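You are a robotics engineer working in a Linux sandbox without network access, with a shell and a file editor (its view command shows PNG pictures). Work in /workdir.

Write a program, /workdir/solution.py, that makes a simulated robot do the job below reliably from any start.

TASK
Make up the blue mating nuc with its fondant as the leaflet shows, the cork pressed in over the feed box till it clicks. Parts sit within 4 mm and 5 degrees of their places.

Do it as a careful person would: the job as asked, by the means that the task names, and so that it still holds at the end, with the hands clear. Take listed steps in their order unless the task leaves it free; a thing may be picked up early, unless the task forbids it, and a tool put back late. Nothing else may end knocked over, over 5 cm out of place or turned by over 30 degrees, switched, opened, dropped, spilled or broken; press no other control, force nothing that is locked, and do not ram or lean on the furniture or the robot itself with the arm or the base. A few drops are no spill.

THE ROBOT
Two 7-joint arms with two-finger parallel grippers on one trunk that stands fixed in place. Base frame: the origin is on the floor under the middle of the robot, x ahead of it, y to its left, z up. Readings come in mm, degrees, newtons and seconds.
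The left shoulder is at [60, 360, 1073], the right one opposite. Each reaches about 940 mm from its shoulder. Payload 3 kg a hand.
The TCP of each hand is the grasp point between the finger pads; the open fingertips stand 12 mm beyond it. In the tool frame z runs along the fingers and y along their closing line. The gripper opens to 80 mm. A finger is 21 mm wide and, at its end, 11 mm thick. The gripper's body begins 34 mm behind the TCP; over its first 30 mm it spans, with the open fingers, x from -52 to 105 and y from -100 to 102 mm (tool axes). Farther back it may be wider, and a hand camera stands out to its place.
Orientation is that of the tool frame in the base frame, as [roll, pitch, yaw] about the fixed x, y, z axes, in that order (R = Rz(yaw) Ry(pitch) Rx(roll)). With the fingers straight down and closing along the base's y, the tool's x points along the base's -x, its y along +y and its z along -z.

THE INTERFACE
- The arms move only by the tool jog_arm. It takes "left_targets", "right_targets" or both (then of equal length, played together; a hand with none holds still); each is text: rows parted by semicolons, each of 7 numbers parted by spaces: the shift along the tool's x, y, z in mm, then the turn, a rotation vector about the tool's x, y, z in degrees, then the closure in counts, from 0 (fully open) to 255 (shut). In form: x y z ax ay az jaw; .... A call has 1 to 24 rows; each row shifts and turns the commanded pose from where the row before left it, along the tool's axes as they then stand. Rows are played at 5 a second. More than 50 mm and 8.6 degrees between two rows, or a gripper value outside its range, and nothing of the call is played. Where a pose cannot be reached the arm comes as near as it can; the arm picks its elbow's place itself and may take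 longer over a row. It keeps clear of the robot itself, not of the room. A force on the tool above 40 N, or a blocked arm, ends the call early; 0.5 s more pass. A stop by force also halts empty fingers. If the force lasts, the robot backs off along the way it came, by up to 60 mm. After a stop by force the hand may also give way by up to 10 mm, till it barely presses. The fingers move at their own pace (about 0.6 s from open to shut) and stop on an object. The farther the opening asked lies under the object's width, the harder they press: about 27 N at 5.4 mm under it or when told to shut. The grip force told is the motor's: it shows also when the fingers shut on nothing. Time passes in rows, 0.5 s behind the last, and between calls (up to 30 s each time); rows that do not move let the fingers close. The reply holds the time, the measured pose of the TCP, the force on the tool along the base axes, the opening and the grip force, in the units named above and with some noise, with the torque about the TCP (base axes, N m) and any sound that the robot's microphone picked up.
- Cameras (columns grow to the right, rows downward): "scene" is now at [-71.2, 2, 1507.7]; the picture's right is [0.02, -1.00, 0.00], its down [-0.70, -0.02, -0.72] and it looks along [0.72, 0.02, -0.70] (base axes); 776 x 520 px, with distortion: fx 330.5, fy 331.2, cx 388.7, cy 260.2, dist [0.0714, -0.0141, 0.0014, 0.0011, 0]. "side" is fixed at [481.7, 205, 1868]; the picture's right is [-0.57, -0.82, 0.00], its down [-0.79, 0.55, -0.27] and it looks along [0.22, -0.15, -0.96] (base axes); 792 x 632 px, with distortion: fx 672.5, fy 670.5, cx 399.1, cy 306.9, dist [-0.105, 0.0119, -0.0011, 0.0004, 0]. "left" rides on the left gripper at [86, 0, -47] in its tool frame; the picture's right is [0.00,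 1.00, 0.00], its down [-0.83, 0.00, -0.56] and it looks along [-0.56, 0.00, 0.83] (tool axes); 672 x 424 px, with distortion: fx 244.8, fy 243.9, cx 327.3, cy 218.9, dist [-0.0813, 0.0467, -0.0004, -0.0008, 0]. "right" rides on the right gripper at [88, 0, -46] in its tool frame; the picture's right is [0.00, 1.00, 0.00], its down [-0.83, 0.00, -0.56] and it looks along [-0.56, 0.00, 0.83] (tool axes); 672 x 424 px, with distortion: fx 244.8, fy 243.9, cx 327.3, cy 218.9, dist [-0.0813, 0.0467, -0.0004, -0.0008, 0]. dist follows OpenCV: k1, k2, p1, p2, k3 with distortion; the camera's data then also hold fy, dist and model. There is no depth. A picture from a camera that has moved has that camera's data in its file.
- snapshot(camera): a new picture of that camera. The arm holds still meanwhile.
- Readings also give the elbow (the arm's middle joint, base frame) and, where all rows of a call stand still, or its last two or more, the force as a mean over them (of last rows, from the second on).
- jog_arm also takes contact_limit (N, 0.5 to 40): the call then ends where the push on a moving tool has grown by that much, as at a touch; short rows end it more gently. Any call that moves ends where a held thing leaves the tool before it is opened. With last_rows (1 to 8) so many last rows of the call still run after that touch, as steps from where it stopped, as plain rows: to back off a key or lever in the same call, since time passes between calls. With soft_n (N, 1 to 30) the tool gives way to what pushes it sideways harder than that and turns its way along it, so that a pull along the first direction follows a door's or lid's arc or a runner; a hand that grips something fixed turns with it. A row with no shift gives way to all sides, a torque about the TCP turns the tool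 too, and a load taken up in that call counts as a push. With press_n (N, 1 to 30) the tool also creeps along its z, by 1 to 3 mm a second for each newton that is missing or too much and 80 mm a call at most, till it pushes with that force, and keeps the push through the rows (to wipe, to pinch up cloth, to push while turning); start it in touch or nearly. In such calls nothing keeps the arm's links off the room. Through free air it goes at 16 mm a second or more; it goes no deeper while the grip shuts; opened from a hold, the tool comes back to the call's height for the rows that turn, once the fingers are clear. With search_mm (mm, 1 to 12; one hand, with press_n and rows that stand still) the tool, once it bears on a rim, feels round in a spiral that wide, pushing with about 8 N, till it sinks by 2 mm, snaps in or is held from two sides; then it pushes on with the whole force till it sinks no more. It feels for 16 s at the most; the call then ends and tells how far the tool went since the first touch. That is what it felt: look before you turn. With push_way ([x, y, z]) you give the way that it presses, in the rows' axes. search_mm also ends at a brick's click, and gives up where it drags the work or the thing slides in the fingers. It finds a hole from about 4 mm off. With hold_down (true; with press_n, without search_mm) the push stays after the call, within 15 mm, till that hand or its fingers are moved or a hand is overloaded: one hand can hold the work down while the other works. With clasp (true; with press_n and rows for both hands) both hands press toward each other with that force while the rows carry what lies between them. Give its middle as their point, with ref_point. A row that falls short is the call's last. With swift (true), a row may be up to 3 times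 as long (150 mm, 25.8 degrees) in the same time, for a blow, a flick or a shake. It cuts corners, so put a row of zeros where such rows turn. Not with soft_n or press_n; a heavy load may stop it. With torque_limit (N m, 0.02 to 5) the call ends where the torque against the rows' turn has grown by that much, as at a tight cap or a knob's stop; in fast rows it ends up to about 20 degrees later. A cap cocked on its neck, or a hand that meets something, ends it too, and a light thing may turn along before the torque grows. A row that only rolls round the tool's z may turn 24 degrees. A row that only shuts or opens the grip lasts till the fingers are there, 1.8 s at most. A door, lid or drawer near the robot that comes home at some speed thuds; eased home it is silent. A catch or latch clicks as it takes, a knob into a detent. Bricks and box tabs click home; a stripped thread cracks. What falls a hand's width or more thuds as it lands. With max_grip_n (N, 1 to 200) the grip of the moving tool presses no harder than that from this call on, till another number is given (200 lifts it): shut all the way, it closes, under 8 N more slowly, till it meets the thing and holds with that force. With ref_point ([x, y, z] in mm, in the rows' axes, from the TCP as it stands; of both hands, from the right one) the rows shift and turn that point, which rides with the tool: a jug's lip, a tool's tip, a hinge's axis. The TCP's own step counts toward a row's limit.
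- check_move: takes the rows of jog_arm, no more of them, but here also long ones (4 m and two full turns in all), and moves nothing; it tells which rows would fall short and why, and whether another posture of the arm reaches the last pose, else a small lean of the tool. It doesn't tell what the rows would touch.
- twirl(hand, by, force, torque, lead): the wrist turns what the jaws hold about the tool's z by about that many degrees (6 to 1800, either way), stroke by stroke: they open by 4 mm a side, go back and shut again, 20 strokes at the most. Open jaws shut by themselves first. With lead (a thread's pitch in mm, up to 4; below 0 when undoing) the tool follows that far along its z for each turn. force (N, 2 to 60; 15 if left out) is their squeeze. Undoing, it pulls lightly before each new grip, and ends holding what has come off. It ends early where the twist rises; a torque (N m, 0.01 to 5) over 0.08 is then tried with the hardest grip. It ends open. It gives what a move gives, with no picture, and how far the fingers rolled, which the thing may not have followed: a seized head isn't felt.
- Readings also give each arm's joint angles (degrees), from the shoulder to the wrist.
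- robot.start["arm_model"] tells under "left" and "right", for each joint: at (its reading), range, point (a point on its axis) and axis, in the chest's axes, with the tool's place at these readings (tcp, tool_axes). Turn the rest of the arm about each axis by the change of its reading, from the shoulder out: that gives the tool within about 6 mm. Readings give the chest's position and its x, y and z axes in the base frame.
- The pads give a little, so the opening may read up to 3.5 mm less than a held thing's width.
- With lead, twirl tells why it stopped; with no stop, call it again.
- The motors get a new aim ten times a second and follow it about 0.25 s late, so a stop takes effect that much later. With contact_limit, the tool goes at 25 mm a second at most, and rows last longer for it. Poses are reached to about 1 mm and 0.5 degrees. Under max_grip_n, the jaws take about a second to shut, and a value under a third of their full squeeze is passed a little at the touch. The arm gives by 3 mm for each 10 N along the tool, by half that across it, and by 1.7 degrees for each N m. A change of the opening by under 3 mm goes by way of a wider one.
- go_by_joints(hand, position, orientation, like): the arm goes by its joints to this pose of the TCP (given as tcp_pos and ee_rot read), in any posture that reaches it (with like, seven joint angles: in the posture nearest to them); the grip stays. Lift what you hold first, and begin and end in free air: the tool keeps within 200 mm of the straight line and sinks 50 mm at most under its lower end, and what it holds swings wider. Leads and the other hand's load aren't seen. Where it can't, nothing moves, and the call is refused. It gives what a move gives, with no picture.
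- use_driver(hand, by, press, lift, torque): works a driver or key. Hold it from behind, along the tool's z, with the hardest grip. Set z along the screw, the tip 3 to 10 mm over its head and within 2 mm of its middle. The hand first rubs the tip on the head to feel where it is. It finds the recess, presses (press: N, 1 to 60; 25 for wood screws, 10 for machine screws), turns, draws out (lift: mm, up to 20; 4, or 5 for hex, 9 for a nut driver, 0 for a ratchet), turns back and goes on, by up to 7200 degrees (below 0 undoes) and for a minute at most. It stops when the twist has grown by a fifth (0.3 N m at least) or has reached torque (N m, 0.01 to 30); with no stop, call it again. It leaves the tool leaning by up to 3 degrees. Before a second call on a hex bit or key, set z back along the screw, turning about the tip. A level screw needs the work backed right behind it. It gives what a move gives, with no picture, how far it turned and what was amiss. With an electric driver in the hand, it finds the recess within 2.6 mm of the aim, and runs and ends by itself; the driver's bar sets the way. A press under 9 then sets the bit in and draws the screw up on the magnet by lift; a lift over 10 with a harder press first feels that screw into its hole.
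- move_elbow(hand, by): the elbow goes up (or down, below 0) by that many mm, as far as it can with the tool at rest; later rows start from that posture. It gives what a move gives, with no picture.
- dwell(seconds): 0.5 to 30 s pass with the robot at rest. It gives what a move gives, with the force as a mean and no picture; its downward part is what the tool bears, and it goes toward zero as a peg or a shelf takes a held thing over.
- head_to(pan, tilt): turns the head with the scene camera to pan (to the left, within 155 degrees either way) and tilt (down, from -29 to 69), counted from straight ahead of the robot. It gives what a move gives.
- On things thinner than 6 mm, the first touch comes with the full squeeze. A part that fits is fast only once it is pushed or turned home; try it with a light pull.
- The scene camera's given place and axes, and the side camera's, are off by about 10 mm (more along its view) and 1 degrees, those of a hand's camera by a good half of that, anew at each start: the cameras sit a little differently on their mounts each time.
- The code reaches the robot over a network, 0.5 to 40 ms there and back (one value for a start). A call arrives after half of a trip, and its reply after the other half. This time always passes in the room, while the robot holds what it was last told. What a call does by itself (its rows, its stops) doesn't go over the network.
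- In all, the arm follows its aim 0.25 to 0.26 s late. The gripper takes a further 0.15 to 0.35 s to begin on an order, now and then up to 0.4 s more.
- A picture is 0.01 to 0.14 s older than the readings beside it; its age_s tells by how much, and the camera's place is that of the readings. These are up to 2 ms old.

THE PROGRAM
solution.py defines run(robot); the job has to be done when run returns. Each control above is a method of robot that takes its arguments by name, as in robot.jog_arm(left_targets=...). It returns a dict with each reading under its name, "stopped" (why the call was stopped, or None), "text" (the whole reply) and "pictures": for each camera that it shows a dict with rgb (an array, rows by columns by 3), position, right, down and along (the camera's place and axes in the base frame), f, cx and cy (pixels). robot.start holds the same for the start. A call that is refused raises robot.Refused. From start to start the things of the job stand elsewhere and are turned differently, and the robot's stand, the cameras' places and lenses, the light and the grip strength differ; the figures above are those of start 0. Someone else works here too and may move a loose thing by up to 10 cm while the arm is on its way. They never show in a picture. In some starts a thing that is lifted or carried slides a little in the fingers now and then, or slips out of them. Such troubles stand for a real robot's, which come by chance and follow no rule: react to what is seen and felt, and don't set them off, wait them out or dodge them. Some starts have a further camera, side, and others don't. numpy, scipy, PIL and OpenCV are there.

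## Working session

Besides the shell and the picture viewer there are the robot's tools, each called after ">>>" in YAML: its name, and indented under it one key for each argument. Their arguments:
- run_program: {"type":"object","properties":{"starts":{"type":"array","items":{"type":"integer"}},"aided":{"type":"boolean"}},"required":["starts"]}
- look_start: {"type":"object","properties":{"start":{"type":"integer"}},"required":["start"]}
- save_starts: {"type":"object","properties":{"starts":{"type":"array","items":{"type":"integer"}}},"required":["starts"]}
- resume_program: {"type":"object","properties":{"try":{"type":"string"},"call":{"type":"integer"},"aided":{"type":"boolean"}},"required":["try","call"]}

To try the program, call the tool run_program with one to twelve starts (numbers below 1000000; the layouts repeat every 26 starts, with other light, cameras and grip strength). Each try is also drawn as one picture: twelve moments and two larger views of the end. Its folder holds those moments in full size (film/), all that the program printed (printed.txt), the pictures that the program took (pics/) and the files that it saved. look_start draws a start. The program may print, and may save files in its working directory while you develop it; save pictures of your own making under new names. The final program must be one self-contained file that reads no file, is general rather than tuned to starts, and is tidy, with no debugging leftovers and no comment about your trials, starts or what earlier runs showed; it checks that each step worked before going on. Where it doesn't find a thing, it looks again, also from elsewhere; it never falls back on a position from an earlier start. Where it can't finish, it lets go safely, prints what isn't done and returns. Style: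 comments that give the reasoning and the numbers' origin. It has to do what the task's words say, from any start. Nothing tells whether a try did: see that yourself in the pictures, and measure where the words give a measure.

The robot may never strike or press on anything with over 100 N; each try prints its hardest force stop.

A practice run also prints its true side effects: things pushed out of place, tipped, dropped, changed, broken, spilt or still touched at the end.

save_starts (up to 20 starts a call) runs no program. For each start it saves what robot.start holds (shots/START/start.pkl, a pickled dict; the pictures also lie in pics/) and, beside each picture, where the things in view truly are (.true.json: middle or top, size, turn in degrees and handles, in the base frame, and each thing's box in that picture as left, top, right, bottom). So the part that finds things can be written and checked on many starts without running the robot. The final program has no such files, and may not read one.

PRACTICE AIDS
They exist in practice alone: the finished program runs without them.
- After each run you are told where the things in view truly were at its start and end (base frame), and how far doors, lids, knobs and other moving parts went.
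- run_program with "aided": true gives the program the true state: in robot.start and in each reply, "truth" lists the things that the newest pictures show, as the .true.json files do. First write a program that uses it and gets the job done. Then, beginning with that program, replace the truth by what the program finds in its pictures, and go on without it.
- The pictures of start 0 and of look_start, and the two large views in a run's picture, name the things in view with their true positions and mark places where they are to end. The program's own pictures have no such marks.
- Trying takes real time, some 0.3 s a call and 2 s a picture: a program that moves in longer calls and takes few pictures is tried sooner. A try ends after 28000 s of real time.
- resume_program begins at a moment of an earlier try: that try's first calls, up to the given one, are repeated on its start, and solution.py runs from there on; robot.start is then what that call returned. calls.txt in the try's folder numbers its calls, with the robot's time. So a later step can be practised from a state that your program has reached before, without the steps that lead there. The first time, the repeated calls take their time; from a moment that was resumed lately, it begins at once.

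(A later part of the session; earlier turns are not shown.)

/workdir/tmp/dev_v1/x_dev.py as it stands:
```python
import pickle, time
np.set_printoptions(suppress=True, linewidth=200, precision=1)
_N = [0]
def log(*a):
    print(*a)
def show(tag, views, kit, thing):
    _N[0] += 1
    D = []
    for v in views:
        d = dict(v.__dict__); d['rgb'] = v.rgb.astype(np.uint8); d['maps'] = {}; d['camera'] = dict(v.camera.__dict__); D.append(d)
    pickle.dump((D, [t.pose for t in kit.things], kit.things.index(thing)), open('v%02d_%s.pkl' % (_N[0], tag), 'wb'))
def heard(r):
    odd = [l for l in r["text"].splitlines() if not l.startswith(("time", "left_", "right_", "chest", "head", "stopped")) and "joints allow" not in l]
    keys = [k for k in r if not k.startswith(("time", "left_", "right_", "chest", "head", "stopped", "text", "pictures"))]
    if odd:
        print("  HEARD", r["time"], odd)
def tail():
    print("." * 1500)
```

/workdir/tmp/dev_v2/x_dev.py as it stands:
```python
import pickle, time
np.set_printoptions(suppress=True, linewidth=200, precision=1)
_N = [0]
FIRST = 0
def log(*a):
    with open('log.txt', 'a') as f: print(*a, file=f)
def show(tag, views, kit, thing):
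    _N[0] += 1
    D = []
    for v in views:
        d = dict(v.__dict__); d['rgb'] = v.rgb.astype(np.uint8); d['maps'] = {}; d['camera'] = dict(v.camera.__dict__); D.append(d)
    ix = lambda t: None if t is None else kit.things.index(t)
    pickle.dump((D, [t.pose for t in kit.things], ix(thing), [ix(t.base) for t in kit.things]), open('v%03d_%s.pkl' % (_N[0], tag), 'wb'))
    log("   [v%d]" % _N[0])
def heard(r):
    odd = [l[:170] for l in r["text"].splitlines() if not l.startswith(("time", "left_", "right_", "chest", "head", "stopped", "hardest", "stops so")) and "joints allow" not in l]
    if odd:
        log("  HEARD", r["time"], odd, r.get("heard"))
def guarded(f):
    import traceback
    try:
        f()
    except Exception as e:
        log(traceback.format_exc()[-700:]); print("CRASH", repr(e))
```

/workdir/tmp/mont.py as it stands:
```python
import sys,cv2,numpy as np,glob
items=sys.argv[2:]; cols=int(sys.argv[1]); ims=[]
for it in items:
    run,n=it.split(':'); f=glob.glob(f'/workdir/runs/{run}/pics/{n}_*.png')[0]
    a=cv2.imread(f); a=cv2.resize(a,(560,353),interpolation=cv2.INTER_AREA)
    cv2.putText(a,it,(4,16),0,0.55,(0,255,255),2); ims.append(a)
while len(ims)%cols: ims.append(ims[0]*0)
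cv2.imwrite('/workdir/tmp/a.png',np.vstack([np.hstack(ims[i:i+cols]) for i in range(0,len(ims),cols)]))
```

```bash
cd /workdir && cat dev/p2_parts.py
```

```text
# ---------------------------------------------------------------------------
# The kit. Sizes are measured on the parts; each has its origin under its middle.
# ---------------------------------------------------------------------------
TABLE = 740.0  # height of the bench
FLOOR, RIM = 12.0, 120.0  # heights of the nuc's floor and walls
DOWN = np.diag([-1.0, 1.0, -1.0, 1.0])  # the tool with its fingers down
TIP = 12.0  # the fingertips stand this far beyond the TCP
DEPTH = 20.0  # the fingers take this much of a part: the whole length of their pads

# Places along the nuc, whose x runs from the landing board to the vent.
GATE_X, EXCLUDER_X, FEED_X, VENT_X = -114.0, 32.2, 69.7, 114.0
FRAME_XS = -87.0, -54.0, -21.0, 12.0
HOLE_X = 70.0  # the cork's hole in the inner cover
SLOT_XS = -55.0, 0.0, 55.0  # the slots of the block that holds the three plates
NOTCH_XS = -67.5, -22.5, 22.5, 67.5  # the notches of the stand that holds the frames


def slot(x, half_width, half_length, floor):
    return box((x - half_width, x + half_width), half_length, (floor, 200))


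NUC = Shape([box(123, 71, (0, RIM))],
            [slot(0, 105, 55, FLOOR), slot(GATE_X, 2.2, 29.2, 8), slot(VENT_X, 2.2, 39.2, 50),
             slot(EXCLUDER_X, 2.2, 60, FLOOR), slot(GATE_X, 10, 15, 104), slot(VENT_X, 10, 15, 104),
             *(slot(x, 11.2, 64.3, 109) for x in FRAME_XS)],
            plain=[box((-147, -123), 30, (0, 12))])
BLOCK = Shape([box(85, 45, (0, 26))], [slot(x, 2.2, 46, 6) for x in SLOT_XS])
STAND = Shape([box(90, 66, (0, 112))],
              [slot(0, 91, 54, 20), slot(0, 78, 54, -1), *(slot(x, 11, 67, 108) for x in NOTCH_XS)])
GATE = Shape([box(1.5, 28, (0, 110))], step=2.0)
VENT = Shape([box(1.5, 38, (0, 68))], step=2.0)
EXCLUDER = Shape([box(1.5, 59, (0, 106))], step=3.0)
FEED_BOX = Shape([box(34, 54, (0, 100))], [slot(0, 31.5, 51.5, 4)])
FONDANT = Shape([box(25.2, 20.2, (0.3, 85.2))], step=3.0)  # 52 x 42 x 86; its rounded edges show 0.8 further in
FRAME = Shape([box(10, 63, (84, 94))], plain=[box(6, 52, (0, 84))], step=3.0)
COVER = Shape([box(123, 71, (0, 21))], [slot(0, 113, 61, 5)], rings=[(HOLE_X, 0, 5, 12, 1)])
HOLE = Shape(rings=[(0, 0, 5, 12, 1)], plain=[box(8, 8, (0, 4))])
HANDLE = Shape([box(46, 10, (36, 58))])
ROOF = Shape([box(131, 79, (0, 36))], [box(125, 73, (-1, 30))], plain=list(HANDLE.boxes))
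# The cork's head is 33 across and 15 high, on a plug 21.6 across and 5 high.
CORK = Shape(rings=[(0, 0, 20, 16.5, 1), (0, 0, 5, 16.5, -1), (0, 0, 0, 10.8, -1)],
             plain=[box(7.6, 7.6, (0, 5)),
                    *(box(16.5 * np.cos(a), 16.5 * np.sin(a), (5, 20)) for a in np.radians(range(15, 90, 15)))])

# Colours as ranges of hue, saturation and brightness, all taken against the grey bench.
BLUE = (188, 218), (0.28, 1), (0.25, 9)
RED = (-10, 14), (0.45, 1), (0.3, 9)
YELLOW = (37, 52), (0.52, 1), (0.4, 9)
ORANGE = (13, 32), (0.6, 1), (0.4, 9)
PINE = (28, 42), (0.27, 0.62), (0.7, 9)
TAN = (21, 32), (0.4, 0.66), (0.5, 9)
BROWN = (14, 35), (0.26, 0.72), (0.2, 1.3)
WHITE = (10, 70), (0.035, 0.3), (0.9, 9), (-180, 180), (0, 0.08), (1.7, 9)  # creamy, or neutral where it glares
BLACK = (-180, 180), (0, 0.6), (0, 0.6)
GREY = (-180, 180), (0, 0.12), (0.45, 1.4)
WAX = (33, 48), (0.6, 1), (0.3, 9)
SHADED_WHITE = (-180, 180), (0, 0.12), (1.3, 9)

# Once a part has fallen, the details count that tell which way up it is, and the colours of all its sides.
IN_DETAIL = {
    GATE: (Shape([box(1.5, 28, (0, 110))], [box(2, (y - 4.5, y + 4.5), (4.5, 13.5)) for y in (-14, 0, 14)], step=2.0), RED),
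    FEED_BOX: (Shape(FEED_BOX.boxes, [box(35, (y - 12, y + 12), (84, 92)) for y in (-29.5, 0, 29.5)]), ORANGE),
    FRAME: (Shape([box(10, 63, (84, 94)), box(10, 50, (0, 84))], [box(x, 44, (6, 84)) for x in ((-11, -9), (9, 11))], step=3.0),
            PINE + WAX),
    ROOF: (Shape(ROOF.boxes), WHITE + SHADED_WHITE),
}


class Grip:
    """A way to pinch a part, with a price for its drawbacks.

    take is the tool's pose in the part's frame as the fingers close, hold its pose once the part hangs from them.
    """

    def __init__(self, take, hold, width, price):
        self.take, self.hold, self.width, self.price = take, hold, width, price


def pinches(point, across, width, most_lean, price=0.0, most_roll=0, lean_step=5):
    """Grips from above with the fingertips at point, closing along the heading across.

    The hand may lean about its closing line, which keeps the pads flat on the part. For more
    reach it may also roll the other way; then the part swings in line with the pads as it is lifted.
    """
    grips = []
    for half, lean, roll in itertools.product((90, -90), span(most_lean, lean_step), span(most_roll, 5)):
        tips = shift(*point) @ turn(z=across + half) @ DOWN
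        rest = turn(y=lean) @ shift(z=-TIP)
        grips.append(Grip(tips @ turn(x=roll) @ rest, tips @ rest, width, price + abs(lean) / 10 + roll ** 2 / 12))
    return grips


def plate_grips(shape):
    """Pinches on a plate's top edge; shallow ones, or toward an end, are easier to reach but less sure.

    Behind the nuc, only a few degrees of lean lie between being out of reach and touching it, hence the fine steps.
    """
    end = shape.size[1] / 2 - 13
    return [grip for y in np.linspace(-end, end, 5) for less in (0, 7)
            for grip in pinches((0, y, shape.size[2] - DEPTH + less), 0, 3, 50, abs(y) / 10 + less, lean_step=2)]


def any_pinches(shape):
    """Pinches from all sides across any two opposite faces; dear if the pads hold little, or hold it far from its middle."""
    grips = []
    for axis, onto in enumerate((turn(z=90), np.eye(4), turn(x=90))):
        across = np.eye(3)[axis]
        plane = np.array(list(itertools.product(*([0] if k == axis else cells(*shape.bounds[:, k], 1.5) for k in range(3)))))
        for low, high in sorted({tuple(slab[:, axis]) for slab in (shape.bounds, *shape.boxes)}):
            solid = [shape.contains(plane + across * level + 0.01) for level in (low - 0.3, low + 0.3, high - 0.3, high + 0.3)]
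            face, width = plane[~solid[0] & solid[1] & solid[2] & ~solid[3]], high - low
            if width > 76 or len(face) < 20:
                continue
            for angle, half in itertools.product(range(0, 360, 15), (0, 180)):
                frame = shift(*across * (low + high) / 2) @ onto @ turn(y=angle) @ turn(z=half)
                x, _, z = apply(inverse(frame), face).T
                for along, depth in itertools.product(cells(x.min() - 9, x.max() + 9, max(12, np.ptp(x) / 8)), (16, 8, 3)):
                    # A pad is 18 wide; each point of the face stands for 2.25 square mm.
                    under = z[np.abs(x - along) < 9]
                    tip = under.min(initial=999) - 0.75 + depth
                    take, area = frame @ shift(along, 0, tip - TIP), 2.25 * np.sum(under < tip)
                    if area > 48 and gap(take, hand_boxes(width + 2), np.eye(4), shape.boxes) > 0.9:
                        grips.append(Grip(take, take, width, 3 + 300 / area + norm(take[:3, 3] - shape.middle) / 20))
    spins = [turn(z=angle) for angle in (range(0, 90, 15) if shape is CORK else [0])]  # what is round has faces all round
    return [Grip(spin @ grip.take, spin @ grip.hold, grip.width, grip.price) for spin in spins for grip in grips]


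def lid_presses(top):
    """Presses along the sides and at the ends of the cover or the roof, clear of its rim, hole or handle."""
    spots = [((x, y, top), 0) for x in (-55, 0, 55) for y in (-42, 42)] + [((x, 0, top), 90) for x in (-94, 94)]
    return [grip for point, across in spots for grip in pinches(point, across, 50, 40, norm(point[:2]) / 40)]


class Thing:
    """A thing on the bench. Its pose is None while it is not known; base is the thing that it stands in.

    Some are laid out in a holder, at one of its berths. twins are the turns that leave it the same.
    presses are ways to set the spread fingertips on its top, to slide it.
    astray is None unless it may have fallen; then it is the point near which it went.
    trusted is the point where a hand last left it or saw it from close by, if any has.
    """

    def __init__(self, name, shape, colour, grips=(), holder=None, berths=(), twins=2, presses=()):
        self.name, self.shape, self.colour, self.grips, self.presses = name, shape, colour, grips, presses
        self.holder, self.berths = holder, berths
        self.twins = np.array([turn(z=360 * k / twins) for k in range(twins)])
        self.pose = self.base = self.astray = self.trusted = None

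    def lose(self, near):
        """Note that it may lie any way up somewhere near that point."""
        self.pose, self.base, self.astray = None, None, np.array(near)
        self.shape, self.colour = IN_DETAIL.get(self.shape, (self.shape, self.colour))

    def spare_grips(self):
        return any_pinches(self.shape)

    @property
    def placed(self):
        return self.base not in (None, self.holder)

    def rides_on(self, other):
        return self.base is not None and (self.base is other or self.base.rides_on(other))

    def nearest_twin(self, pose, like):
        return max(pose @ self.twins, key=lambda twin: np.trace(twin[:3, :3].T @ like[:3, :3]))


class Kit:
    def __init__(self):
        self.nuc = Thing("nuc", NUC, BLUE, twins=1)
        self.block = Thing("slotted block", BLOCK, BROWN)
        self.stand = Thing("frame stand", STAND, BROWN)
        slots, notches = [shift(x, 0, 6) for x in SLOT_XS], [shift(x, 0, 24) for x in NOTCH_XS]
        self.gate = Thing("entrance gate", GATE, RED, plate_grips(GATE), self.block, slots)
        self.vent = Thing("vent screen", VENT, BLACK, plate_grips(VENT), self.block, slots)
        self.excluder = Thing("queen excluder", EXCLUDER, YELLOW, plate_grips(EXCLUDER), self.block, slots)
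        level = FEED_BOX.size[2] - DEPTH
        walls = [((x, 0, level), 0) for x in (-32.7, 32.7)] + [((0, y, level), 90) for y in (-52.7, 52.7)]
        self.feed_box = Thing("feed box", FEED_BOX, ORANGE, pinches((0, 0, level), 0, 68, 30)
                              + [grip for point, across in walls for grip in pinches(point, across, 2.5, 30, 3)])
        # In the feed box there is room for the fingers only beside a block's narrow way, and only above its top.
        grips = pinches((0, 0, 71), 90, 42, 35) + pinches((0, 0, 71), 0, 52, 35, 20)
        presses = pinches((0, 0, 86), 90, 12, 0) + pinches((0, 0, 86), 0, 12, 0)
        self.fondant = [Thing("fondant block", FONDANT, WHITE, grips, presses=presses) for _ in range(2)]
        grips = [grip for y in (0, -36, 36) for grip in pinches((0, y, 80), 0, 20, 20, abs(y) / 4)]
        self.frames = [Thing("comb frame", FRAME, PINE, grips, self.stand, notches) for _ in range(4)]
        rims = [((x, y, 7), 90, abs(x) / 30) for x in span(80, 40) for y in (-66, 66)]
        rims += [((x, 0, 7), 0, 4) for x in (-118, 118)]
        grips = [grip for point, across, price in rims for grip in pinches(point, across, 10, 25, price, 5)]
        self.cover = Thing("inner cover", COVER, PINE, grips, twins=1, presses=lid_presses(5))
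        self.cork = Thing("cork", CORK, TAN, twins=12,
                          grips=[grip for across in range(0, 180, 15) for z in (7, 11)
                                 for grip in pinches((0, 0, z), across, 33, 40, z - 7)])
        grips = [grip for z in (38, 41, 44) for x in span(25, 25)
                 for grip in pinches((x, 0, z), 90, 20, 25, (z - 38) / 2 + abs(x) / 8, 10)]
        self.roof = Thing("roof", ROOF, WHITE, grips, presses=lid_presses(36))
        self.lids = self.cover, self.roof
        # The most conspicuous come first: what is found helps to rule out look-alikes.
        self.things = [self.nuc, self.roof, self.cover, *self.frames, self.stand, self.feed_box,
                       self.excluder, self.gate, self.block, self.vent, *self.fondant, self.cork]

    @property
    def known(self):
        return [thing for thing in self.things if thing.pose is not None]

    def around(self, *but):
        """The (pose, boxes) of all known things but the given ones."""
        return [(thing.pose, thing.shape.boxes) for thing in self.known if thing not in but]

    def relocate(self, thing, pose):
        """Give a thing a new pose; what stands in it goes along."""
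        if thing.pose is not None:
            pose = thing.nearest_twin(pose, thing.pose)
            for rider in self.known:
                if rider.rides_on(thing):
                    rider.pose = pose @ inverse(thing.pose) @ rider.pose
        thing.pose = pose

    @property
    def cruise(self):
        """A height that clears everything, even with a load that has slid in the fingers."""
        tops = [apply(thing.pose, corners([thing.shape.bounds]))[:, 2].max() for thing in self.known]
        return max([TABLE + RIM, *tops]) + 35
```

```bash
cd /workdir && cat dev/p3_vision.py
```

```text
# ---------------------------------------------------------------------------
# Pictures, and fitting shapes to their edges
# ---------------------------------------------------------------------------
def sample(image, pixels):
    """Bilinear values of an image at an array of (column, row) places."""
    count = pixels.size // 2
    grid = np.zeros((count // 200 + 1, 200, 2), np.float32)  # remap takes no very long rows
    grid.reshape(-1, 2)[:count] = pixels.reshape(-1, 2)
    values = cv2.remap(image, grid, None, cv2.INTER_LINEAR, borderMode=cv2.BORDER_REPLICATE)
    return values.reshape(-1, *image.shape[2:])[:count].reshape(pixels.shape[:-1] + image.shape[2:])


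def directions(image, blur):
    """Edge directions as (cos, sin) of their double angle, faded out under a slope of 0.03 a pixel."""
    smooth = cv2.GaussianBlur(image, (0, 0), 0.7)
    gx, gy = (np.atleast_3d(cv2.Sobel(smooth, cv2.CV_32F, *order, scale=0.125)) for order in ((1, 0), (0, 1)))
    xx, yy, xy = (gx * gx).mean(2), (gy * gy).mean(2), (gx * gy).mean(2)
    return cv2.GaussianBlur(np.dstack([xx - yy, 2 * xy]) / (xx + yy + 0.03 ** 2)[..., None], (0, 0), blur)


class Camera:
    """What is learnt about a hand camera: its mounting error, and the colour that it gives the grey bench."""

    def __init__(self):
        self.error = np.eye(4)
        self.grey = None


class View:
    """One picture of a hand camera; screens are the (pose, boxes) of the hands that block the sight."""

    def __init__(self, picture, camera, screens):
        self.camera, self.screens = camera, screens
        self.told = shift(*picture["position"])
        axes = np.array([picture["right"], picture["down"], picture["along"]], float).T
        self.told[:3, :3] = Rotation.from_matrix(axes).as_matrix()
        self.focal = np.array([picture["f"], picture.get("fy", picture["f"])], float)
        self.middle = np.array([picture["cx"], picture["cy"]], float)
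        self.dist = np.array(picture.get("dist", np.zeros(5)), float)
        self.rgb = np.asarray(picture["rgb"], np.float32)
        self.size = np.array(self.rgb.shape[1::-1])
        self.maps = {}

    @property
    def pose(self):
        return self.told @ self.camera.error

    def project(self, points, pose=None):
        """Pixels of base points. Points behind or far beside the camera land off the picture."""
        back = inverse(self.pose if pose is None else pose)
        local = back[:3, :3] @ np.reshape(points, (-1, 3)).T + back[:3, 3:]
        x, y = np.clip(local[:2] / np.maximum(local[2], 1.0), -3, 3)
        k1, k2, p1, p2, k3 = self.dist
        r2 = x * x + y * y
        capped = np.minimum(r2, 3.0)  # the lens polynomial holds only out to the picture's corners
        radial = 1 + capped * (k1 + capped * (k2 + capped * k3)) + 2 * p1 * y + 2 * p2 * x
        pixels = np.empty((len(x), 2))
        pixels[:, 0] = (x * radial + p2 * r2) * self.focal[0] + self.middle[0]
        pixels[:, 1] = (y * radial + p1 * r2) * self.focal[1] + self.middle[1]
        return pixels.reshape(*np.shape(points)[:-1], 2)

    def within(self, pixels, margin=4):
        column, row = pixels[..., 0], pixels[..., 1]
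        return (column > margin) & (row > margin) & (column < self.size[0] - 1 - margin) & (row < self.size[1] - 1 - margin)

    def sees(self, points, others=()):
        """Which base points are in the picture, clear of the hands and of the other things."""
        seen = self.within(self.project(points))
        eye = self.pose[:3, 3]
        for pose, boxes in self.screens:
            seen[seen] = ~hidden(eye, points[seen], pose, boxes, grow=1.5)
        for pose, boxes in others:
            seen[seen] = ~hidden(eye, points[seen], pose, boxes, grow=-0.2)
        return seen

    def outline(self, shape, pose, others=()):
        """Indices of the shape's edge points that this view would show at that pose."""
        return np.flatnonzero(self.sees(apply(pose, shape.points), [(pose, shape.boxes), *others]))

    def bench_colour(self):
        """The commonest colour on the bench's plane."""
        grid = np.array(list(itertools.product(range(560, 1000, 20), range(-500, 500, 20), [TABLE])))
        colours = sample(cv2.GaussianBlur(self.rgb, (0, 0), 1.5), self.project(grid[self.sees(grid)]))
        logs = np.log(colours + 1)
        # Across the bench the light varies by about 5 % in cast and 35 % in brightness; the white roof is twice as bright.
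        looks = np.c_[(logs[:, ::2] - logs[:, 1:2]) / 0.05, logs[:, 1] / 0.35]
        alike = np.linalg.norm(looks[:, None] - looks, axis=2) < 1
        return np.median(colours[alike[alike.sum(1).argmax()]], 0)

    def tint(self, colour):
        """1 where the picture has that colour, else 0."""
        if colour not in self.maps:
            hsv = cv2.cvtColor(cv2.GaussianBlur(self.rgb, (0, 0), 0.7) / self.camera.grey, cv2.COLOR_RGB2HSV)
            self.maps[colour] = np.zeros(hsv.shape[:2], np.float32)
            for low, high in np.reshape(colour, (-1, 3, 2)).transpose(0, 2, 1):
                hsv[..., 0] = low[0] + (hsv[..., 0] - low[0]) % 360
                self.maps[colour][((hsv >= low) & (hsv <= high)).all(2)] = 1
        return self.maps[colour]

    def values(self, image, points):
        """What an image of this view holds at base points; 0 outside it."""
        pixels = self.project(points)
        return sample(image, pixels) * self.within(pixels, 0)

    def without(self, image, things):
        """A copy of an image of this view with those things and the hand's own fingers blanked out."""
        image, (hand, boxes) = image.copy(), self.screens[0]
        hulls = [apply(thing.pose, FRAME.points if thing.shape is FRAME else corners([thing.shape.bounds])) for thing in things]
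        for hull in hulls + [apply(hand, corners([finger])) for finger in boxes[:8]]:
            cv2.fillConvexPoly(image, cv2.convexHull(self.project(hull).round().astype(np.int32)), 0)
        return image

    def grain(self, blur):
        """The picture's edge directions. Logarithms make them the same in dim and bright light."""
        if blur not in self.maps:
            self.maps[blur] = directions(np.log(self.rgb + 15), blur)
        return self.maps[blur]

    def agreement(self, shape, some, poses, grain):
        """For each pose, how well the grain runs along some edge points of the shape (-1 to 1)."""
        pixels = self.project(apply_all(poses, shape.points[some]))
        along = self.project(apply_all(poses, shape.points[some] + shape.ways[some])) - pixels
        tx, ty = along[..., 0], along[..., 1]
        field = sample(grain, pixels)
        score = ((ty * ty - tx * tx) * field[..., 0] - 2 * tx * ty * field[..., 1]) / (tx * tx + ty * ty + 1e-9)
        # An edge counts only if one of its faces is turned to the camera.
        eyes = (self.pose[:3, 3] - poses[:, None, :3, 3]) @ poses[:, :3, :3]
        facing = ((eyes - shape.points[some]) * shape.outs[some] > 0).any(2)
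        return (score * facing * self.within(pixels)).sum(1) / (facing.sum(1) + 1)

    def edges(self, points, ways, reach):
        """Look across each edge point for a colour step within reach pixels.

        Gives which points have one, and for those the step's pixel and the edge's normal.
        """
        pixels = self.project(points)
        along = self.project(points + ways) - pixels
        along /= np.linalg.norm(along, axis=1, keepdims=True) + 1e-9
        normal = along[:, ::-1] * [1, -1]
        steps = np.arange(-reach - 1, reach + 1.01, 0.5)
        line = pixels[:, None] + normal[:, None] * steps[:, None]
        colour = sum(sample(self.rgb, line + k * along[:, None]) for k in (-1, 0, 1)) / 3
        slope = np.linalg.norm(colour[:, 2:] - colour[:, :-2], axis=2)
        before, here, after = slope[:, :-2], slope[:, 1:-1], slope[:, 2:]
        offsets = steps[2:-2]
        # 4 grey levels a pixel lies above the cameras' grain; near steps count more than far ones.
        worth = np.sqrt(here) * np.exp(-(offsets / reach) ** 2) * ((here >= before) & (here > after) & (here > 4))
        rows, best = np.arange(len(points)), worth.argmax(1)
        found = worth[rows, best] > 0
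        a, b, c = before[rows, best], here[rows, best], after[rows, best]
        offset = offsets[best] + 0.25 * (a - c) / np.minimum(a - 2 * b + c, -1e-6)
        return found, (pixels + normal * offset[:, None])[found], normal[found]


def spread(pose, frame, ranges):
    """All poses on a grid round pose; ranges maps a freedom of frame (0 to 5) to its values."""
    local = inverse(frame) @ pose
    grid = np.zeros((int(np.prod([len(v) for v in ranges.values()])), 6))
    grid[:, list(ranges)] = list(itertools.product(*ranges.values()))
    return frame @ poses_of(Rotation.from_rotvec(grid[:, 3:], degrees=True), grid[:, :3]) @ local


def sweep(views, shape, pose, frame, ranges, blur, others=()):
    """The pose of the grid whose edges agree best with the views."""
    poses = spread(pose, frame, ranges)
    total = np.zeros(len(poses))
    for view in views:
        shown = view.outline(shape, pose, others)
        if len(shown):
            few = shown[::len(shown) // 150 + 1]
            total += len(shown) * view.agreement(shape, few, poses, view.grain(blur))
    return poses[total.argmax()] if total.any() else pose


def matches(view, shape, pose, reach, others=()):
    """Edge points of the shape that are found in the view, their pixels and normals; and how many were sought."""
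    shown = view.outline(shape, pose, others)
    if not len(shown):
        return np.zeros((0, 3)), np.zeros((0, 2)), np.zeros((0, 2)), 0
    found, pixels, normals = view.edges(apply(pose, shape.points[shown]), shape.ways[shown] @ pose[:3, :3].T, reach)
    return shape.points[shown][found], pixels, normals, len(shown)


def solve(misses, start, sigma, noise):
    """Gauss-Newton on pixel misses with Cauchy weights and a prior of sigma round zero."""
    x = start.copy()
    free = np.flatnonzero(sigma > 0)
    base = misses(x)
    slopes = np.array([(misses(x + 0.01 * np.eye(len(x))[k]) - base) / 0.01 for k in free]).T
    for _ in range(6):
        miss = base + slopes @ (x - start)[free]
        # Neighbouring points err together, so each counts as a quarter of a measurement.
        weight = 0.25 / (noise ** 2 + miss ** 2)
        stiff = (slopes.T * weight) @ slopes + np.diag(sigma[free] ** -2.0)
        x[free] -= np.linalg.solve(stiff, slopes.T @ (weight * miss) + x[free] / sigma[free] ** 2)
    return x


def refine(views, shape, pose, frame, sigma, others=(), reaches=(3, 2, 1.5, 1.5), first=None):
    """Fit the pose to the views' edges, moving it in frame with a prior of sigma (6 numbers).

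    The fit begins at first, if given, while the prior stays centred on pose.
    """
    local = inverse(frame) @ pose
    x = np.zeros(6) if first is None else six_of(inverse(frame) @ first @ inverse(local))
    for reach in reaches:
        seen = [(view, *matches(view, shape, frame @ nudge(x) @ local, reach, others)) for view in views]

        def misses(six):
            moved = frame @ nudge(six) @ local
            return np.concatenate([((view.project(apply(moved, points)) - pixels) * normals).sum(1)
                                   for view, points, pixels, normals, _ in seen])

        x = solve(misses, x, np.array(sigma, float), reach / 5)
    return frame @ nudge(x) @ local


def support(views, shape, pose, others=()):
    """The share of the shape's visible edge points that have an edge within 0.8 pixels."""
    hits = sought = 0
    for view in views:
        points, pixels, normals, count = matches(view, shape, pose, 1.5, others)
        hits += np.sum(np.abs(((view.project(apply(pose, points)) - pixels) * normals).sum(1)) < 0.8)
        sought += count
    return hits / max(sought, 12)


def calibrate(views, shape, pose):
    """Find the cameras' mounting errors together with the pose of a shape that stands on the table.

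    Each view is first fitted by itself, since the errors (about 6 mm and 0.6 degrees)
    put the edges further off than they can be matched in one go.
    """
    cameras = list(dict.fromkeys(view.camera for view in views))
    own = []
    for view in views:
        alone = sweep([view], shape, pose, pose, {0: span(21, 3), 1: span(21, 3), 2: span(8, 4), 5: span(3, 1.5)}, 2.0)
        own.append(refine([view], shape, alone, alone, [9, 9, 9, 2, 2, 2], reaches=(5, 4, 3, 2, 1.5)))
    x = np.zeros(6 + 6 * len(cameras))
    sigma = np.array([30, 30, 0, 0, 0, 10] + [8, 8, 8, 1, 1, 1] * len(cameras), float)
    for noise in (5, 2, 0.6, 0.3, 0.3):
        seen = [(view, *matches(view, shape, alone, 1.5)) for view, alone in zip(views, own)]

        def misses(every):
            errors = {camera: nudge(six) for camera, six in zip(cameras, every[6:].reshape(-1, 6))}
            moved = pose @ nudge(every[:6])
            return np.concatenate([
                ((view.project(apply(moved, points), view.told @ errors[view.camera]) - pixels) * normals).sum(1)
                for view, points, pixels, normals, _ in seen])

        x = solve(misses, x, sigma, noise)
        if noise < 1:
            own = [pose @ nudge(x[:6])] * len(views)
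            for camera, six in zip(cameras, x[6:].reshape(-1, 6)):
                camera.error = nudge(six)
    return own[0]


def tints(views, colour, points, others):
    """For each base point and each view that has it in sight, whether it has that colour."""
    return np.concatenate([view.values(view.tint(colour), points)[view.sees(points, others)] for view in views])


def credit(views, thing, pose, others):
    """How well the views bear out the thing at that pose, by its edges and its colour (0 to 1)."""
    shown = tints(views, thing.colour, apply(pose, thing.shape.core), others)
    # With under a sixth of it in sight a thing counts as less and less seen.
    colour = shown.sum() / max(len(shown), len(thing.shape.core) / 6)
    return min(1.0, colour / 0.8) * support(views, thing.shape, pose, others)


def proposals(view, tint, thing, rest, count):
    """The likeliest poses of the thing on the part of the bench that the arms reach.

    tint marks its colour in the view; rest is its pose but for place and heading.
    """
    shape = thing.shape
    # No hand gets at a side that is beyond x = 930, and behind that stands the leaflet, whose drawings look like the parts.
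    grid = np.array(list(itertools.product(np.arange(500, 930 + shape.size[1] / 2, 6), span(720, 6), [0.0])))
    core = apply(rest, shape.core[np.linspace(0, len(shape.core) - 1, 24).astype(int)])
    # First by colour alone, with the points spun round so that the heading does not matter.
    spun = np.array([apply(turn(z=137.5 * k), point) for k, point in enumerate(core)])
    share = view.values(tint, grid[:, None] + spun).mean(1)
    grid, share = grid[share > 0.08], share[share > 0.08]
    # The same colour all round speaks for something larger, such as the leaflet.
    top = apply(rest, shape.middle)
    ring = np.array([apply(turn(z=angle), [0.75 * norm(shape.size), 0, top[2]]) for angle in range(0, 360, 30)])
    alone = 1 - 0.9 * view.values(tint, grid[:, None] + ring).mean(1)
    best = np.argsort(-share * alone)[:1200]
    grid, alone = grid[best], alone[best]
    # Then for each heading, in steps that move a corner by 10 mm.
    found = np.zeros((0, 5))
    for yaw in np.arange(0, 360 / len(thing.twins), min(10.0, np.degrees(20 / norm(shape.size[:2])))):
        share = view.values(tint, grid[:, None] + apply(turn(z=yaw), core)).mean(1)
        found = np.vstack([found, np.c_[share * alone, grid, np.full(len(grid), yaw)][share > 0.45]])
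    if not len(found):
        return []
    found = found[np.argsort(-found[:, 0])[:5000]]
    poses = poses_of(Rotation.from_euler("z", found[:, 4:], degrees=True), found[:, 1:4]) @ rest
    # Last by the edges that show from half of all sides, blurred by half a step of the grid.
    eyes = [top + [250 * x, 250 * y, 400] for x in (-1, 1) for y in (-1, 1)]
    hid = sum(hidden(eye, apply(rest, shape.points), rest, shape.boxes, grow=-0.2).astype(int) for eye in eyes)
    shown = np.flatnonzero(hid <= 2)
    blur = float(np.clip(round(3 * view.focal[0] / (view.pose[2, 3] - top[2])), 2, 6))
    grain = view.grain(blur) / 2 + directions(tint, blur)  # the outline of its colour tells the most
    score = found[:, 0] * view.agreement(shape, shown[::len(shown) // 90 + 1], poses, grain)
    chosen = []
    while len(chosen) < count and score.max() > 0:
        best = score.argmax()
        chosen.append(poses[best])
        score[(np.linalg.norm(found[:, 1:3] - found[best, 1:3], axis=1) < 16)
              & (np.abs(wrap((found[:, 4] - found[best, 4]) * len(thing.twins))) < 30 * len(thing.twins))] = 0
    return chosen


def fit_resting(views, thing, pose, others, reach=4.0):
    """Fit a thing that rests within about reach mm of pose."""
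    shape = thing.shape
    frame = shift(*pose[:3, 3]) @ turn(z=heading(pose))
    swing = 0.0 if shape is CORK else min(6.0, np.degrees(2 * reach / norm(shape.size[:2])))
    lean = 2.0 if shape.thin else 0.0  # a plate leans that far in its slot
    ranges = {0: span(reach, reach / 3), 1: span(reach, reach / 3), 4: np.unique([-lean, 0, lean]),
              5: np.unique(np.linspace(-swing, swing, 5))}
    first = sweep(views, shape, pose, frame, ranges, 1.2, others)
    return refine(views, shape, first, frame, [3, 3, 0, 0, lean / 2, swing], others)


def fit_in_berth(views, thing, berth, others):
    """Fit a plate that stands in a slot, or a frame that hangs in a notch: it can only slide along it and lean."""
    lean = 2.0 if thing.shape.thin else 0.0
    first = sweep(views, thing.shape, berth, berth, {1: span(9, 1.5), 4: np.unique([-lean, 0, lean])}, 1.2, others)
    fits = [refine(views, thing.shape, berth, berth, [0.7, 4, 0, 0, lean, 0.3], others, first=pose)
            for pose in (first, berth @ turn(y=lean), berth @ turn(y=-lean))]
    # Thin things have few edges to place them by, so the middle of the berth is preferred.
    return max(fits, key=lambda pose: credit(views, thing, pose, others) - norm((pose - berth)[:3, 3]) / 60)
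```

```bash
cd /workdir && cat dev/p4_robot.py | sed -n 1,250p; cat runs/053_start273/pics/004_left.json; head -c 1500 runs/053_start273/calls.txt
```

```text
# ---------------------------------------------------------------------------
# The arms
# ---------------------------------------------------------------------------
# The hand camera in the tool frame, from the robot's data sheet.
CAMERA = shift(87, 0, -47) @ turn(y=-34.25) @ turn(z=90)


class Trouble(Exception):
    """A step did not go as planned."""


class Lost(Exception):
    """A part is gone for good or has had all its tries, so that another is of no use."""


def tool(point, yaw, lean=0.0):
    """Tool pose with the fingers down, then tipped toward the camera's side. At yaw 0 the camera is nearest the robot."""
    return shift(*point) @ turn(z=yaw) @ DOWN @ turn(y=lean)


def camera_at(eye, yaw, lean):
    """Tool pose that puts the camera at eye. It looks straight down at a lean of 34 degrees."""
    pose = tool([0, 0, 0], yaw, lean)
    return shift(*(eye - apply(pose, CAMERA[:3, 3]))) @ pose


@functools.cache
def hand_boxes(width):
    """Fingers, body and camera of a hand in its tool frame (data sheet; the fingers thicken upward)."""
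    half = width / 2
    finger = [box(10.5, (half, half + thick), heights)
              for thick, heights in ((12, (4, TIP)), (16, (-6, 4)), (21, (-20, -6)), (27, (-34, -20)))]
    body = [box(25, 102, (-46, -34)), box((-43, 38), 72, (-46, -38)), box(33, 102, (-46, -38)),
            box((-53, 49), 72, (-100, -45)), box(41, 102, (-100, -45)),
            box((72, 105), 18, (-70, -44)), box((0, 95), 15, (-110, -60)), box(55, 55, (-210, -100))]
    return np.array(finger + [np.sort(b * [1, -1, 1], 0) for b in finger] + body)


HAND = corners(hand_boxes(80))
# The forearm is 116 thick and rounded at the wrist, where its bracket stands out to 132 (from the head camera's pictures).
FOREARM = np.array([box((-back, length), (-58, side), half) for back, half in ((58, 22), (44, 44), (22, 58))
                    for length, side in ((393, 58), (200, 132))])


class Rig:
    """The robot with its latest readings."""

    def __init__(self, robot):
        self.robot, self.last = robot, robot.start
        self.left, self.right = Arm(self, "left", 1), Arm(self, "right", -1)
        self.left.other, self.right.other = self.right, self.left
        self.arms = self.left, self.right
        self.latched = False  # whether the cork has been heard to click home

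    def nearest(self, pose):
        return min(self.arms, key=lambda arm: norm((arm.pose - pose)[:3, 3]))

    def jog(self, **arguments):
        """Play rows; False if they were stopped."""
        self.last = self.robot.jog_arm(**arguments)
        sounds = str(self.last.get("heard"))
        self.latched = (self.latched or "click" in sounds or "snap" in sounds) and "pop" not in sounds
        heard(self.last, arguments)  # dev
        return not self.last["stopped"]


class Arm:
    def __init__(self, rig, side, sign):
        self.rig, self.side, self.sign = rig, side, sign
        self.shoulder = np.array([60.0, 360.0 * sign, 1073.0])
        self.camera = Camera()
        self.aim = self.pose  # rows count from the commanded pose, so it is tracked here
        self.opening = 80.0  # as commanded; 0 squeezes

    def reading(self, name):
        return self.rig.last[f"{self.side}_{name}"]

    @property
    def pose(self):
        pose = shift(*self.reading("tcp_pos"))
        pose[:3, :3] = Rotation.from_euler("xyz", self.reading("ee_rot"), degrees=True).as_matrix()
        return pose

    @property
    def width(self):
        return self.reading("gripper_width")

    @property
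    def holding(self):
        """Shut on nothing the fingers read 0, on the thinnest part 1.4."""
        return self.opening == 0 and self.width > 0.7

    def wrist(self, poses):
        """The yaw at which the wrist is in the middle of its 328 degrees, and how far the poses are turned from it."""
        away = poses[..., :3, 3] - self.shoulder
        bearing = np.arctan2(away[..., 1], away[..., 0])
        # Tipping the hand sideways takes 1.1 times that angle out of the wrist's turn (fitted to the joint readings).
        sideways = np.arcsin(poses[..., 1, 2] * np.cos(bearing) - poses[..., 0, 2] * np.sin(bearing))
        centre = np.degrees(bearing - 1.1 * sideways) - 45 * self.sign
        yaw = np.degrees(np.arctan2(-poses[..., 1, 0] - poses[..., 0, 1], poses[..., 1, 1] - poses[..., 0, 0]))
        return centre, wrap(yaw - centre)

    def wrist_point(self, poses, inward=None):
        """The last joint's axis is met 207 behind the TCP, and the wrist lies 88 inward of that point (arm_model)."""
        flange = poses[..., :3, 3] - 207 * poses[..., :3, 2]
        return flange + 88 * square_to(poses[..., :3, 2], self.shoulder - flange if inward is None else inward)

    def forearm_way(self, wrists, elbow=UP):
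        """The way up the forearm from the wrist, with the elbow bent out in that direction.

        The upper arm is 327 long and the forearm 393, whose axis passes 12 degrees outside the elbow (arm_model).
        """
        back = self.shoulder - wrists
        reach = np.linalg.norm(back, axis=-1, keepdims=True)
        bend = np.arccos(np.minimum(1, (393 ** 2 + reach ** 2 - 327 ** 2) / (2 * 393 * reach))) + np.radians(12)
        return unit(back) * np.cos(bend) + square_to(unit(back), elbow) * np.sin(bend)

    def forearm(self, pose, elbow=UP):
        """The forearm as (pose, boxes): x runs up it and y along the wrist's axle, which it holds from the robot's middle."""
        ahead, wrist = pose[:3, 2], self.wrist_point(pose)
        for _ in range(3):
            way = self.forearm_way(wrist, elbow)
            axle = unit(np.cross(ahead, way))
            if axle @ unit(np.cross(way, elbow)) < -0.6:
                axle = -axle  # the wrist bends backward rather than roll right round
            wrist = self.wrist_point(pose, np.cross(axle, ahead))
        frame, inward = shift(*wrist), -self.sign * axle  # the arms are mirror images
        frame[:3, :3] = np.c_[way, inward, np.cross(way, inward)]
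        return frame, FOREARM

    def overbent(self, poses):
        """Whether the hand points farther above the forearm's line than the wrist's 33 degrees allow with the elbow up."""
        way = self.forearm_way(self.wrist_point(poses))
        above, beside = ((poses[..., :3, 2] * axis).sum(-1) for axis in (square_to(way, UP), unit(np.cross(way, UP))))
        return above > np.maximum(0.3, np.abs(beside) / 1.2)

    def strain(self, poses):
        """0 for a pose within easy reach, a few points near the arm's limits, infinite beyond them.

        The straight arm spans 719 from shoulder to wrist. Only high over the bench is there room to hold the hand level.
        """
        stretch = np.linalg.norm(self.wrist_point(poses) - self.shoulder, axis=-1)
        roll = np.abs(self.wrist(poses)[1])
        level = poses[..., 2, 2] > np.where(poses[..., 2, 3] > TABLE + 280, 0.3, -0.45)
        beyond = (stretch > 712) | (roll > 155) | level | self.overbent(poses)
        return np.where(beyond, np.inf, np.maximum(0, stretch - 680) / 6 + np.maximum(0, roll - 120) / 12)

    def drawn_in(self, pose, reach):
        """The pose, moved level toward the shoulder till it is within reach of it."""
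        away = (pose[:3, 3] - self.shoulder) * [1, 1, 0]
        return shift(*-away * max(0.0, 1 - reach / norm(away))) @ pose

    def eased(self, pose):
        """The pose, drawn in till the arm reaches it with ease."""
        return min((self.drawn_in(pose, reach) for reach in range(900, 500, -15)), key=lambda near: max(2, self.strain(near)))

    @property
    def elbow(self):
        """The direction from the shoulder to the elbow."""
        return unit(self.reading("elbow") - self.shoulder)

    def raise_elbow(self):
        self.rig.last = self.rig.robot.move_elbow(hand=self.side, by=400)
        self.aim = self.pose
        log("  elbow", np.round(self.reading("joint angles")))  # dev

    def tidy_elbow(self):
        """Raise an elbow that hangs sideways while the upper arm leans back: reaching out so would turn the shoulder over."""
        for _ in range(2):
            lean, twist = self.reading("joint angles")[1:3]
            if lean < 0 and abs(twist) > 30:
                self.raise_elbow()

    @property
    def twisted(self):
        """Whether the shoulder has turned over, so that its joints are near their ends."""
        return abs(self.reading("joint angles")[2]) > 100

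    def untwist(self):
        """Go by the joints to the plainest posture, with the hand straight ahead of the shoulder."""
        self.rig.last = self.rig.robot.go_by_joints(hand=self.side, position=[540, 360 * self.sign, 1100],
                                                    orientation=[180, 0, 180], like=[0, -10, 0, 125, 0, 65, 0])
        self.aim = self.pose
        log("  untwist", self.rig.last["time"], np.round(self.reading("joint angles")))  # dev

    def coordinates(self, pose):
        """Position, tilt from straight down, and yaw counted the way round that the wrist can turn."""
        yaw = sum(self.wrist(pose))
        # The tilt turns along with the yaw, which keeps a held thing upright all the way.
        return np.r_[pose[:3, 3], six_of(turn(z=-yaw) @ pose @ DOWN)[3:5], yaw]

    def path(self, goals, step):
        """Poses from the present aim through the goals, within the limits of a row (50 mm, 8.6 degrees)."""
        poses = [self.aim]
        for goal in goals:
            a, b = self.coordinates(poses[-1]), self.coordinates(goal)
            count = int(np.ceil(max(norm((b - a)[:3]) / step, norm((b - a)[3:]) / 8) - 1e-6))
            poses += [shift(*v[:3]) @ turn(z=v[5]) @ turn(*v[3:5]) @ DOWN for v in np.linspace(a, b, count + 1)[1:]]
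        return poses

    def go(self, *goals, step=45.0, rest=1, **options):
        """Move through the goals and stand still for rest rows. False if the move was stopped."""
        poses = self.path(goals, step)
        poses += poses[-1:] * rest
        jaw = round(255 * (1 - self.opening / 80))
        rows = [" ".join(f"{v:.3f}" for v in six_of(inverse(a) @ b)) + f" {jaw}" for a, b in zip(poses, poses[1:])]
        through = all(self.rig.jog(**{f"{self.side}_targets": ";".join(rows[first:first + 24])}, **options)
                      for first in range(0, len(rows), 24))
        if not through:  # dev
            log("  STOP", self.side, self.rig.last["stopped"].split(";")[0][11:70], self.pose[:3, 3], "goal", poses[-1][:3, 3], self.reading("ft_force"))  # dev
        # A stop, a push by force or a row out of reach leaves the commanded pose about where the tool is.
        as_told = through and "press_n" not in options and "out of reach" not in self.rig.last["text"]
        self.aim = poses[-1] if as_told else self.pose
        return through

    def shift_to(self, goal, point=(0, 0, 0), **options):
        """Move by what the readings say is left till a point of the tool is where goal puts it.

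        The arm wanders up to 3 mm from its aim, but slowly, so over a short way this is exact to its 1 mm steps.
        """
        aim = shift(*(apply(self.aim, point) + apply(goal, point) - apply(self.pose, point)))
        aim[:3, :3] = goal[:3, :3]
        return self.go(aim @ shift(*-np.array(point, float)), **options)

    def settle(self, goal, point=(0, 0, 0), slack=(0.7, 0.7, 0.7), axes=np.eye(3)):
        """Correct till that point is within slack along the axes, or as near as a few tries get."""
        for _ in range(6):
            miss = (apply(goal, point) - apply(self.pose, point)) @ axes
            if np.all(np.abs(miss) <= slack):
                break
            if not self.shift_to(goal, point, rest=2):
                raise Trouble("the arm was stopped")
        if _ > 2:  # dev
            log("  settle", _, miss, six_of(self.pose @ inverse(goal))[3:])  # dev
        if norm(miss) > 4:
            raise Trouble("the arm does not get there")

    def set_opening(self, opening):
        self.opening = opening
        self.go(rest=2)

    def snapshot(self):
        picture = self.rig.robot.snapshot(camera=self.side)["pictures"][self.side]
        # Of its own hand the camera sees only the fingers and the front of the body.
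        screens = [(self.pose, hand_boxes(self.width)[:9]), (self.other.pose, hand_boxes(self.other.width))]
        view = View(picture, self.camera, screens)
        # The TCP's reading places the camera more truly than the picture's own data do.
        view.told[:3, 3] = self.pose[:3, 3] + view.told[:3, :3] @ CAMERA[:3, :3].T @ CAMERA[:3, 3]
        return view
{"position": [699.4, 280.7, 1199.6], "right": [0.0018, -1.0, -0.0006], "down": [-1.0, -0.0018, 0.0074], "along": [-0.0074, 0.0006, -1.0], "f": 244.8, "cx": 327.3, "cy": 218.9, "fy": 243.9, "dist": [-0.0813, 0.0467, -0.0004, -0.0008, 0], "model": "radial", "age_s": 0.039}1 6.0 s jog_arm
2 6.7 s jog_arm
3 6.7 s snapshot
4 12.1 s jog_arm
5 12.8 s jog_arm
6 12.9 s snapshot
7 17.5 s jog_arm
8 19.9 s jog_arm
9 19.9 s snapshot
10 23.2 s jog_arm
11 23.2 s snapshot
12 26.6 s jog_arm
13 26.6 s snapshot
14 30.4 s jog_arm
15 34.5 s jog_arm
16 34.5 s snapshot
17 38.1 s jog_arm
18 38.1 s snapshot
19 41.8 s jog_arm
20 41.9 s snapshot
21 60.7 s jog_arm
22 64.2 s jog_arm
23 64.2 s snapshot
24 70.0 s jog_arm
25 73.5 s jog_arm
26 73.6 s snapshot
27 77.6 s jog_arm
28 77.6 s snapshot
29 80.6 s jog_arm
30 80.6 s snapshot
31 82.8 s jog_arm
32 82.8 s snapshot
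33 85.1 s jog_arm
34 85.2 s snapshot
35 88.2 s jog_arm
36 88.3 s snapshot
37 92.1 s jog_arm
38 95.0 s jog_arm
39 95.0 s snapshot
40 100.1 s jog_arm
41 104.0 s jog_arm
42 104.0 s snapshot
43 106.1 s jog_arm
44 106.1 s snapshot
45 108.7 s jog_arm
46 110.0 s jog_arm
47 111.3 s jog_arm
48 114.1 s jog_arm
49 117.8 s jog_arm
50 117.8 s snapshot
51 117.9 s snapshot
52 119.8 s jog_arm
53 120.9 s jog_arm
54 122.6 s jog_arm
55 126.9 s jog_arm
56 128.9 s jog_arm
57 130.2 s jog_arm
58 131.7 s jog_arm
59 131.7 s snapshot
60 131.8 s snapshot
61 136.2 s jog_arm
62 138.2 s jog_arm
63 138.2 s snapshot
64 140.3 s jog_arm
65 140.3 s snapshot
66 143.1 s jog_arm
67 144.4 s jog_arm
68 145.7 s jog_arm
69 148.2 s jog_arm
70 152.2 s jog_arm
71 152.2 s snapshot
72 152.2 s snapshot
73 154.0 s jog_arm
74 155.2 s jog_arm
75 156.3 s jog_arm
76 157.4 s jog_arm
77 158.5 s jog_arm
78 159.6 s jog_arm
79 160.8 s jog_arm
80 162.5 s jog_arm
81 16
```

```bash
cd /workdir && python3 tmp/mont.py 3 053_start273:004 053_start273:173 053_start273:292 053_start273:294 053_start273:318 053_start273:326 053_start273:329 053_start273:332 053_start273:346; cat dev/x_dev.py; cat tmp/resurv.py; ls tmp/*.py | tr '\n' ' '
```

```text
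import pickle, time
np.set_printoptions(suppress=True, linewidth=200, precision=1)
_N = [0, 0]
FIRST = 0
def log(*a):
    with open('log.txt', 'a') as f: print(*a, file=f)
def show(tag, views, kit, thing):
    _N[0] += 1
    D = []
    for v in views:
        d = dict(v.__dict__); d['rgb'] = v.rgb.astype(np.uint8); d['maps'] = {}; d['camera'] = dict(v.camera.__dict__); D.append(d)
    ix = lambda t: None if t is None else kit.things.index(t)
    pickle.dump((D, [t.pose for t in kit.things], ix(thing), [ix(t.base) for t in kit.things]), open('v%03d_%s.pkl' % (_N[0], tag), 'wb'))
    log("   [v%d]" % _N[0])
def heard(r, arguments):
    _N[1] += 1
    odd = [l[:170] for l in r["text"].splitlines() if not l.startswith(("time", "left_", "right_", "chest", "head", "stopped", "hardest", "stops so")) and "joints allow" not in l]
    if odd:
        log("  HEARD", r["time"], odd, r.get("heard"))
def guarded(f):
    import traceback
    try:
        f()
    except Exception as e:
        log(traceback.format_exc()[-700:]); print("CRASH", repr(e))
import glob,json,numpy as np,os,sys
for d in sorted(glob.glob(f'/workdir/runs/{sys.argv[1]}_start*')):
    fs=sorted(glob.glob(d+'/pics/*.json'))
    P=[(os.path.basename(f)[:-5],np.array(json.load(open(f))['position'])) for f in fs]
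    P=[p for p in P if p[0].endswith(('left','right')) and not p[0].startswith('000')]
    ov=[i for i,(n,p) in enumerate(P) if n.endswith('left') and p[2]>1185 and abs(p[1]-280)<25]
    print(d[-3:],len(P),'pics;',len(ov)-1,'resurveys')
    for i in ov[1:]:
        print('    before:',[(n,np.round(p).astype(int).tolist()) for n,p in P[i-2:i]],'\n     after:',[(n,np.round(p).astype(int).tolist()) for n,p in P[i+2:i+5]])
tmp/a235.py tmp/a235b.py tmp/a252.py tmp/a252b.py tmp/bad_hook.py tmp/c.py tmp/c2.py tmp/c3.py tmp/cmp.py tmp/d1.py tmp/d10.py tmp/d11.py tmp/d2.py tmp/d3.py tmp/d4.py tmp/d5.py tmp/d6.py tmp/d7.py tmp/d8.py tmp/d9.py tmp/e.py tmp/e47.py tmp/e48.py tmp/e49.py tmp/e52.py tmp/e53.py tmp/e54.py tmp/e55.py tmp/f.py tmp/fa.py tmp/final_candidate.py tmp/final_check.py tmp/g2.py tmp/g3.py tmp/meas38.py tmp/mont.py tmp/q.py tmp/reach.py tmp/resurv.py tmp/t.py tmp/t_249.py tmp/t_all.py tmp/t_cork.py tmp/t_cov.py tmp/t_cov2.py tmp/t_done.py tmp/t_fa.py tmp/t_mc.py tmp/t_notch.py tmp/t_notch2.py tmp/t_s2.py tmp/t_sh.py tmp/t_slide.py tmp/t_stock.py tmp/t_tilt.py tmp/tc.py tmp/tidy.py tmp/topple_hook.py tmp/unused.py tmp/v1.py tmp/z.py 
```

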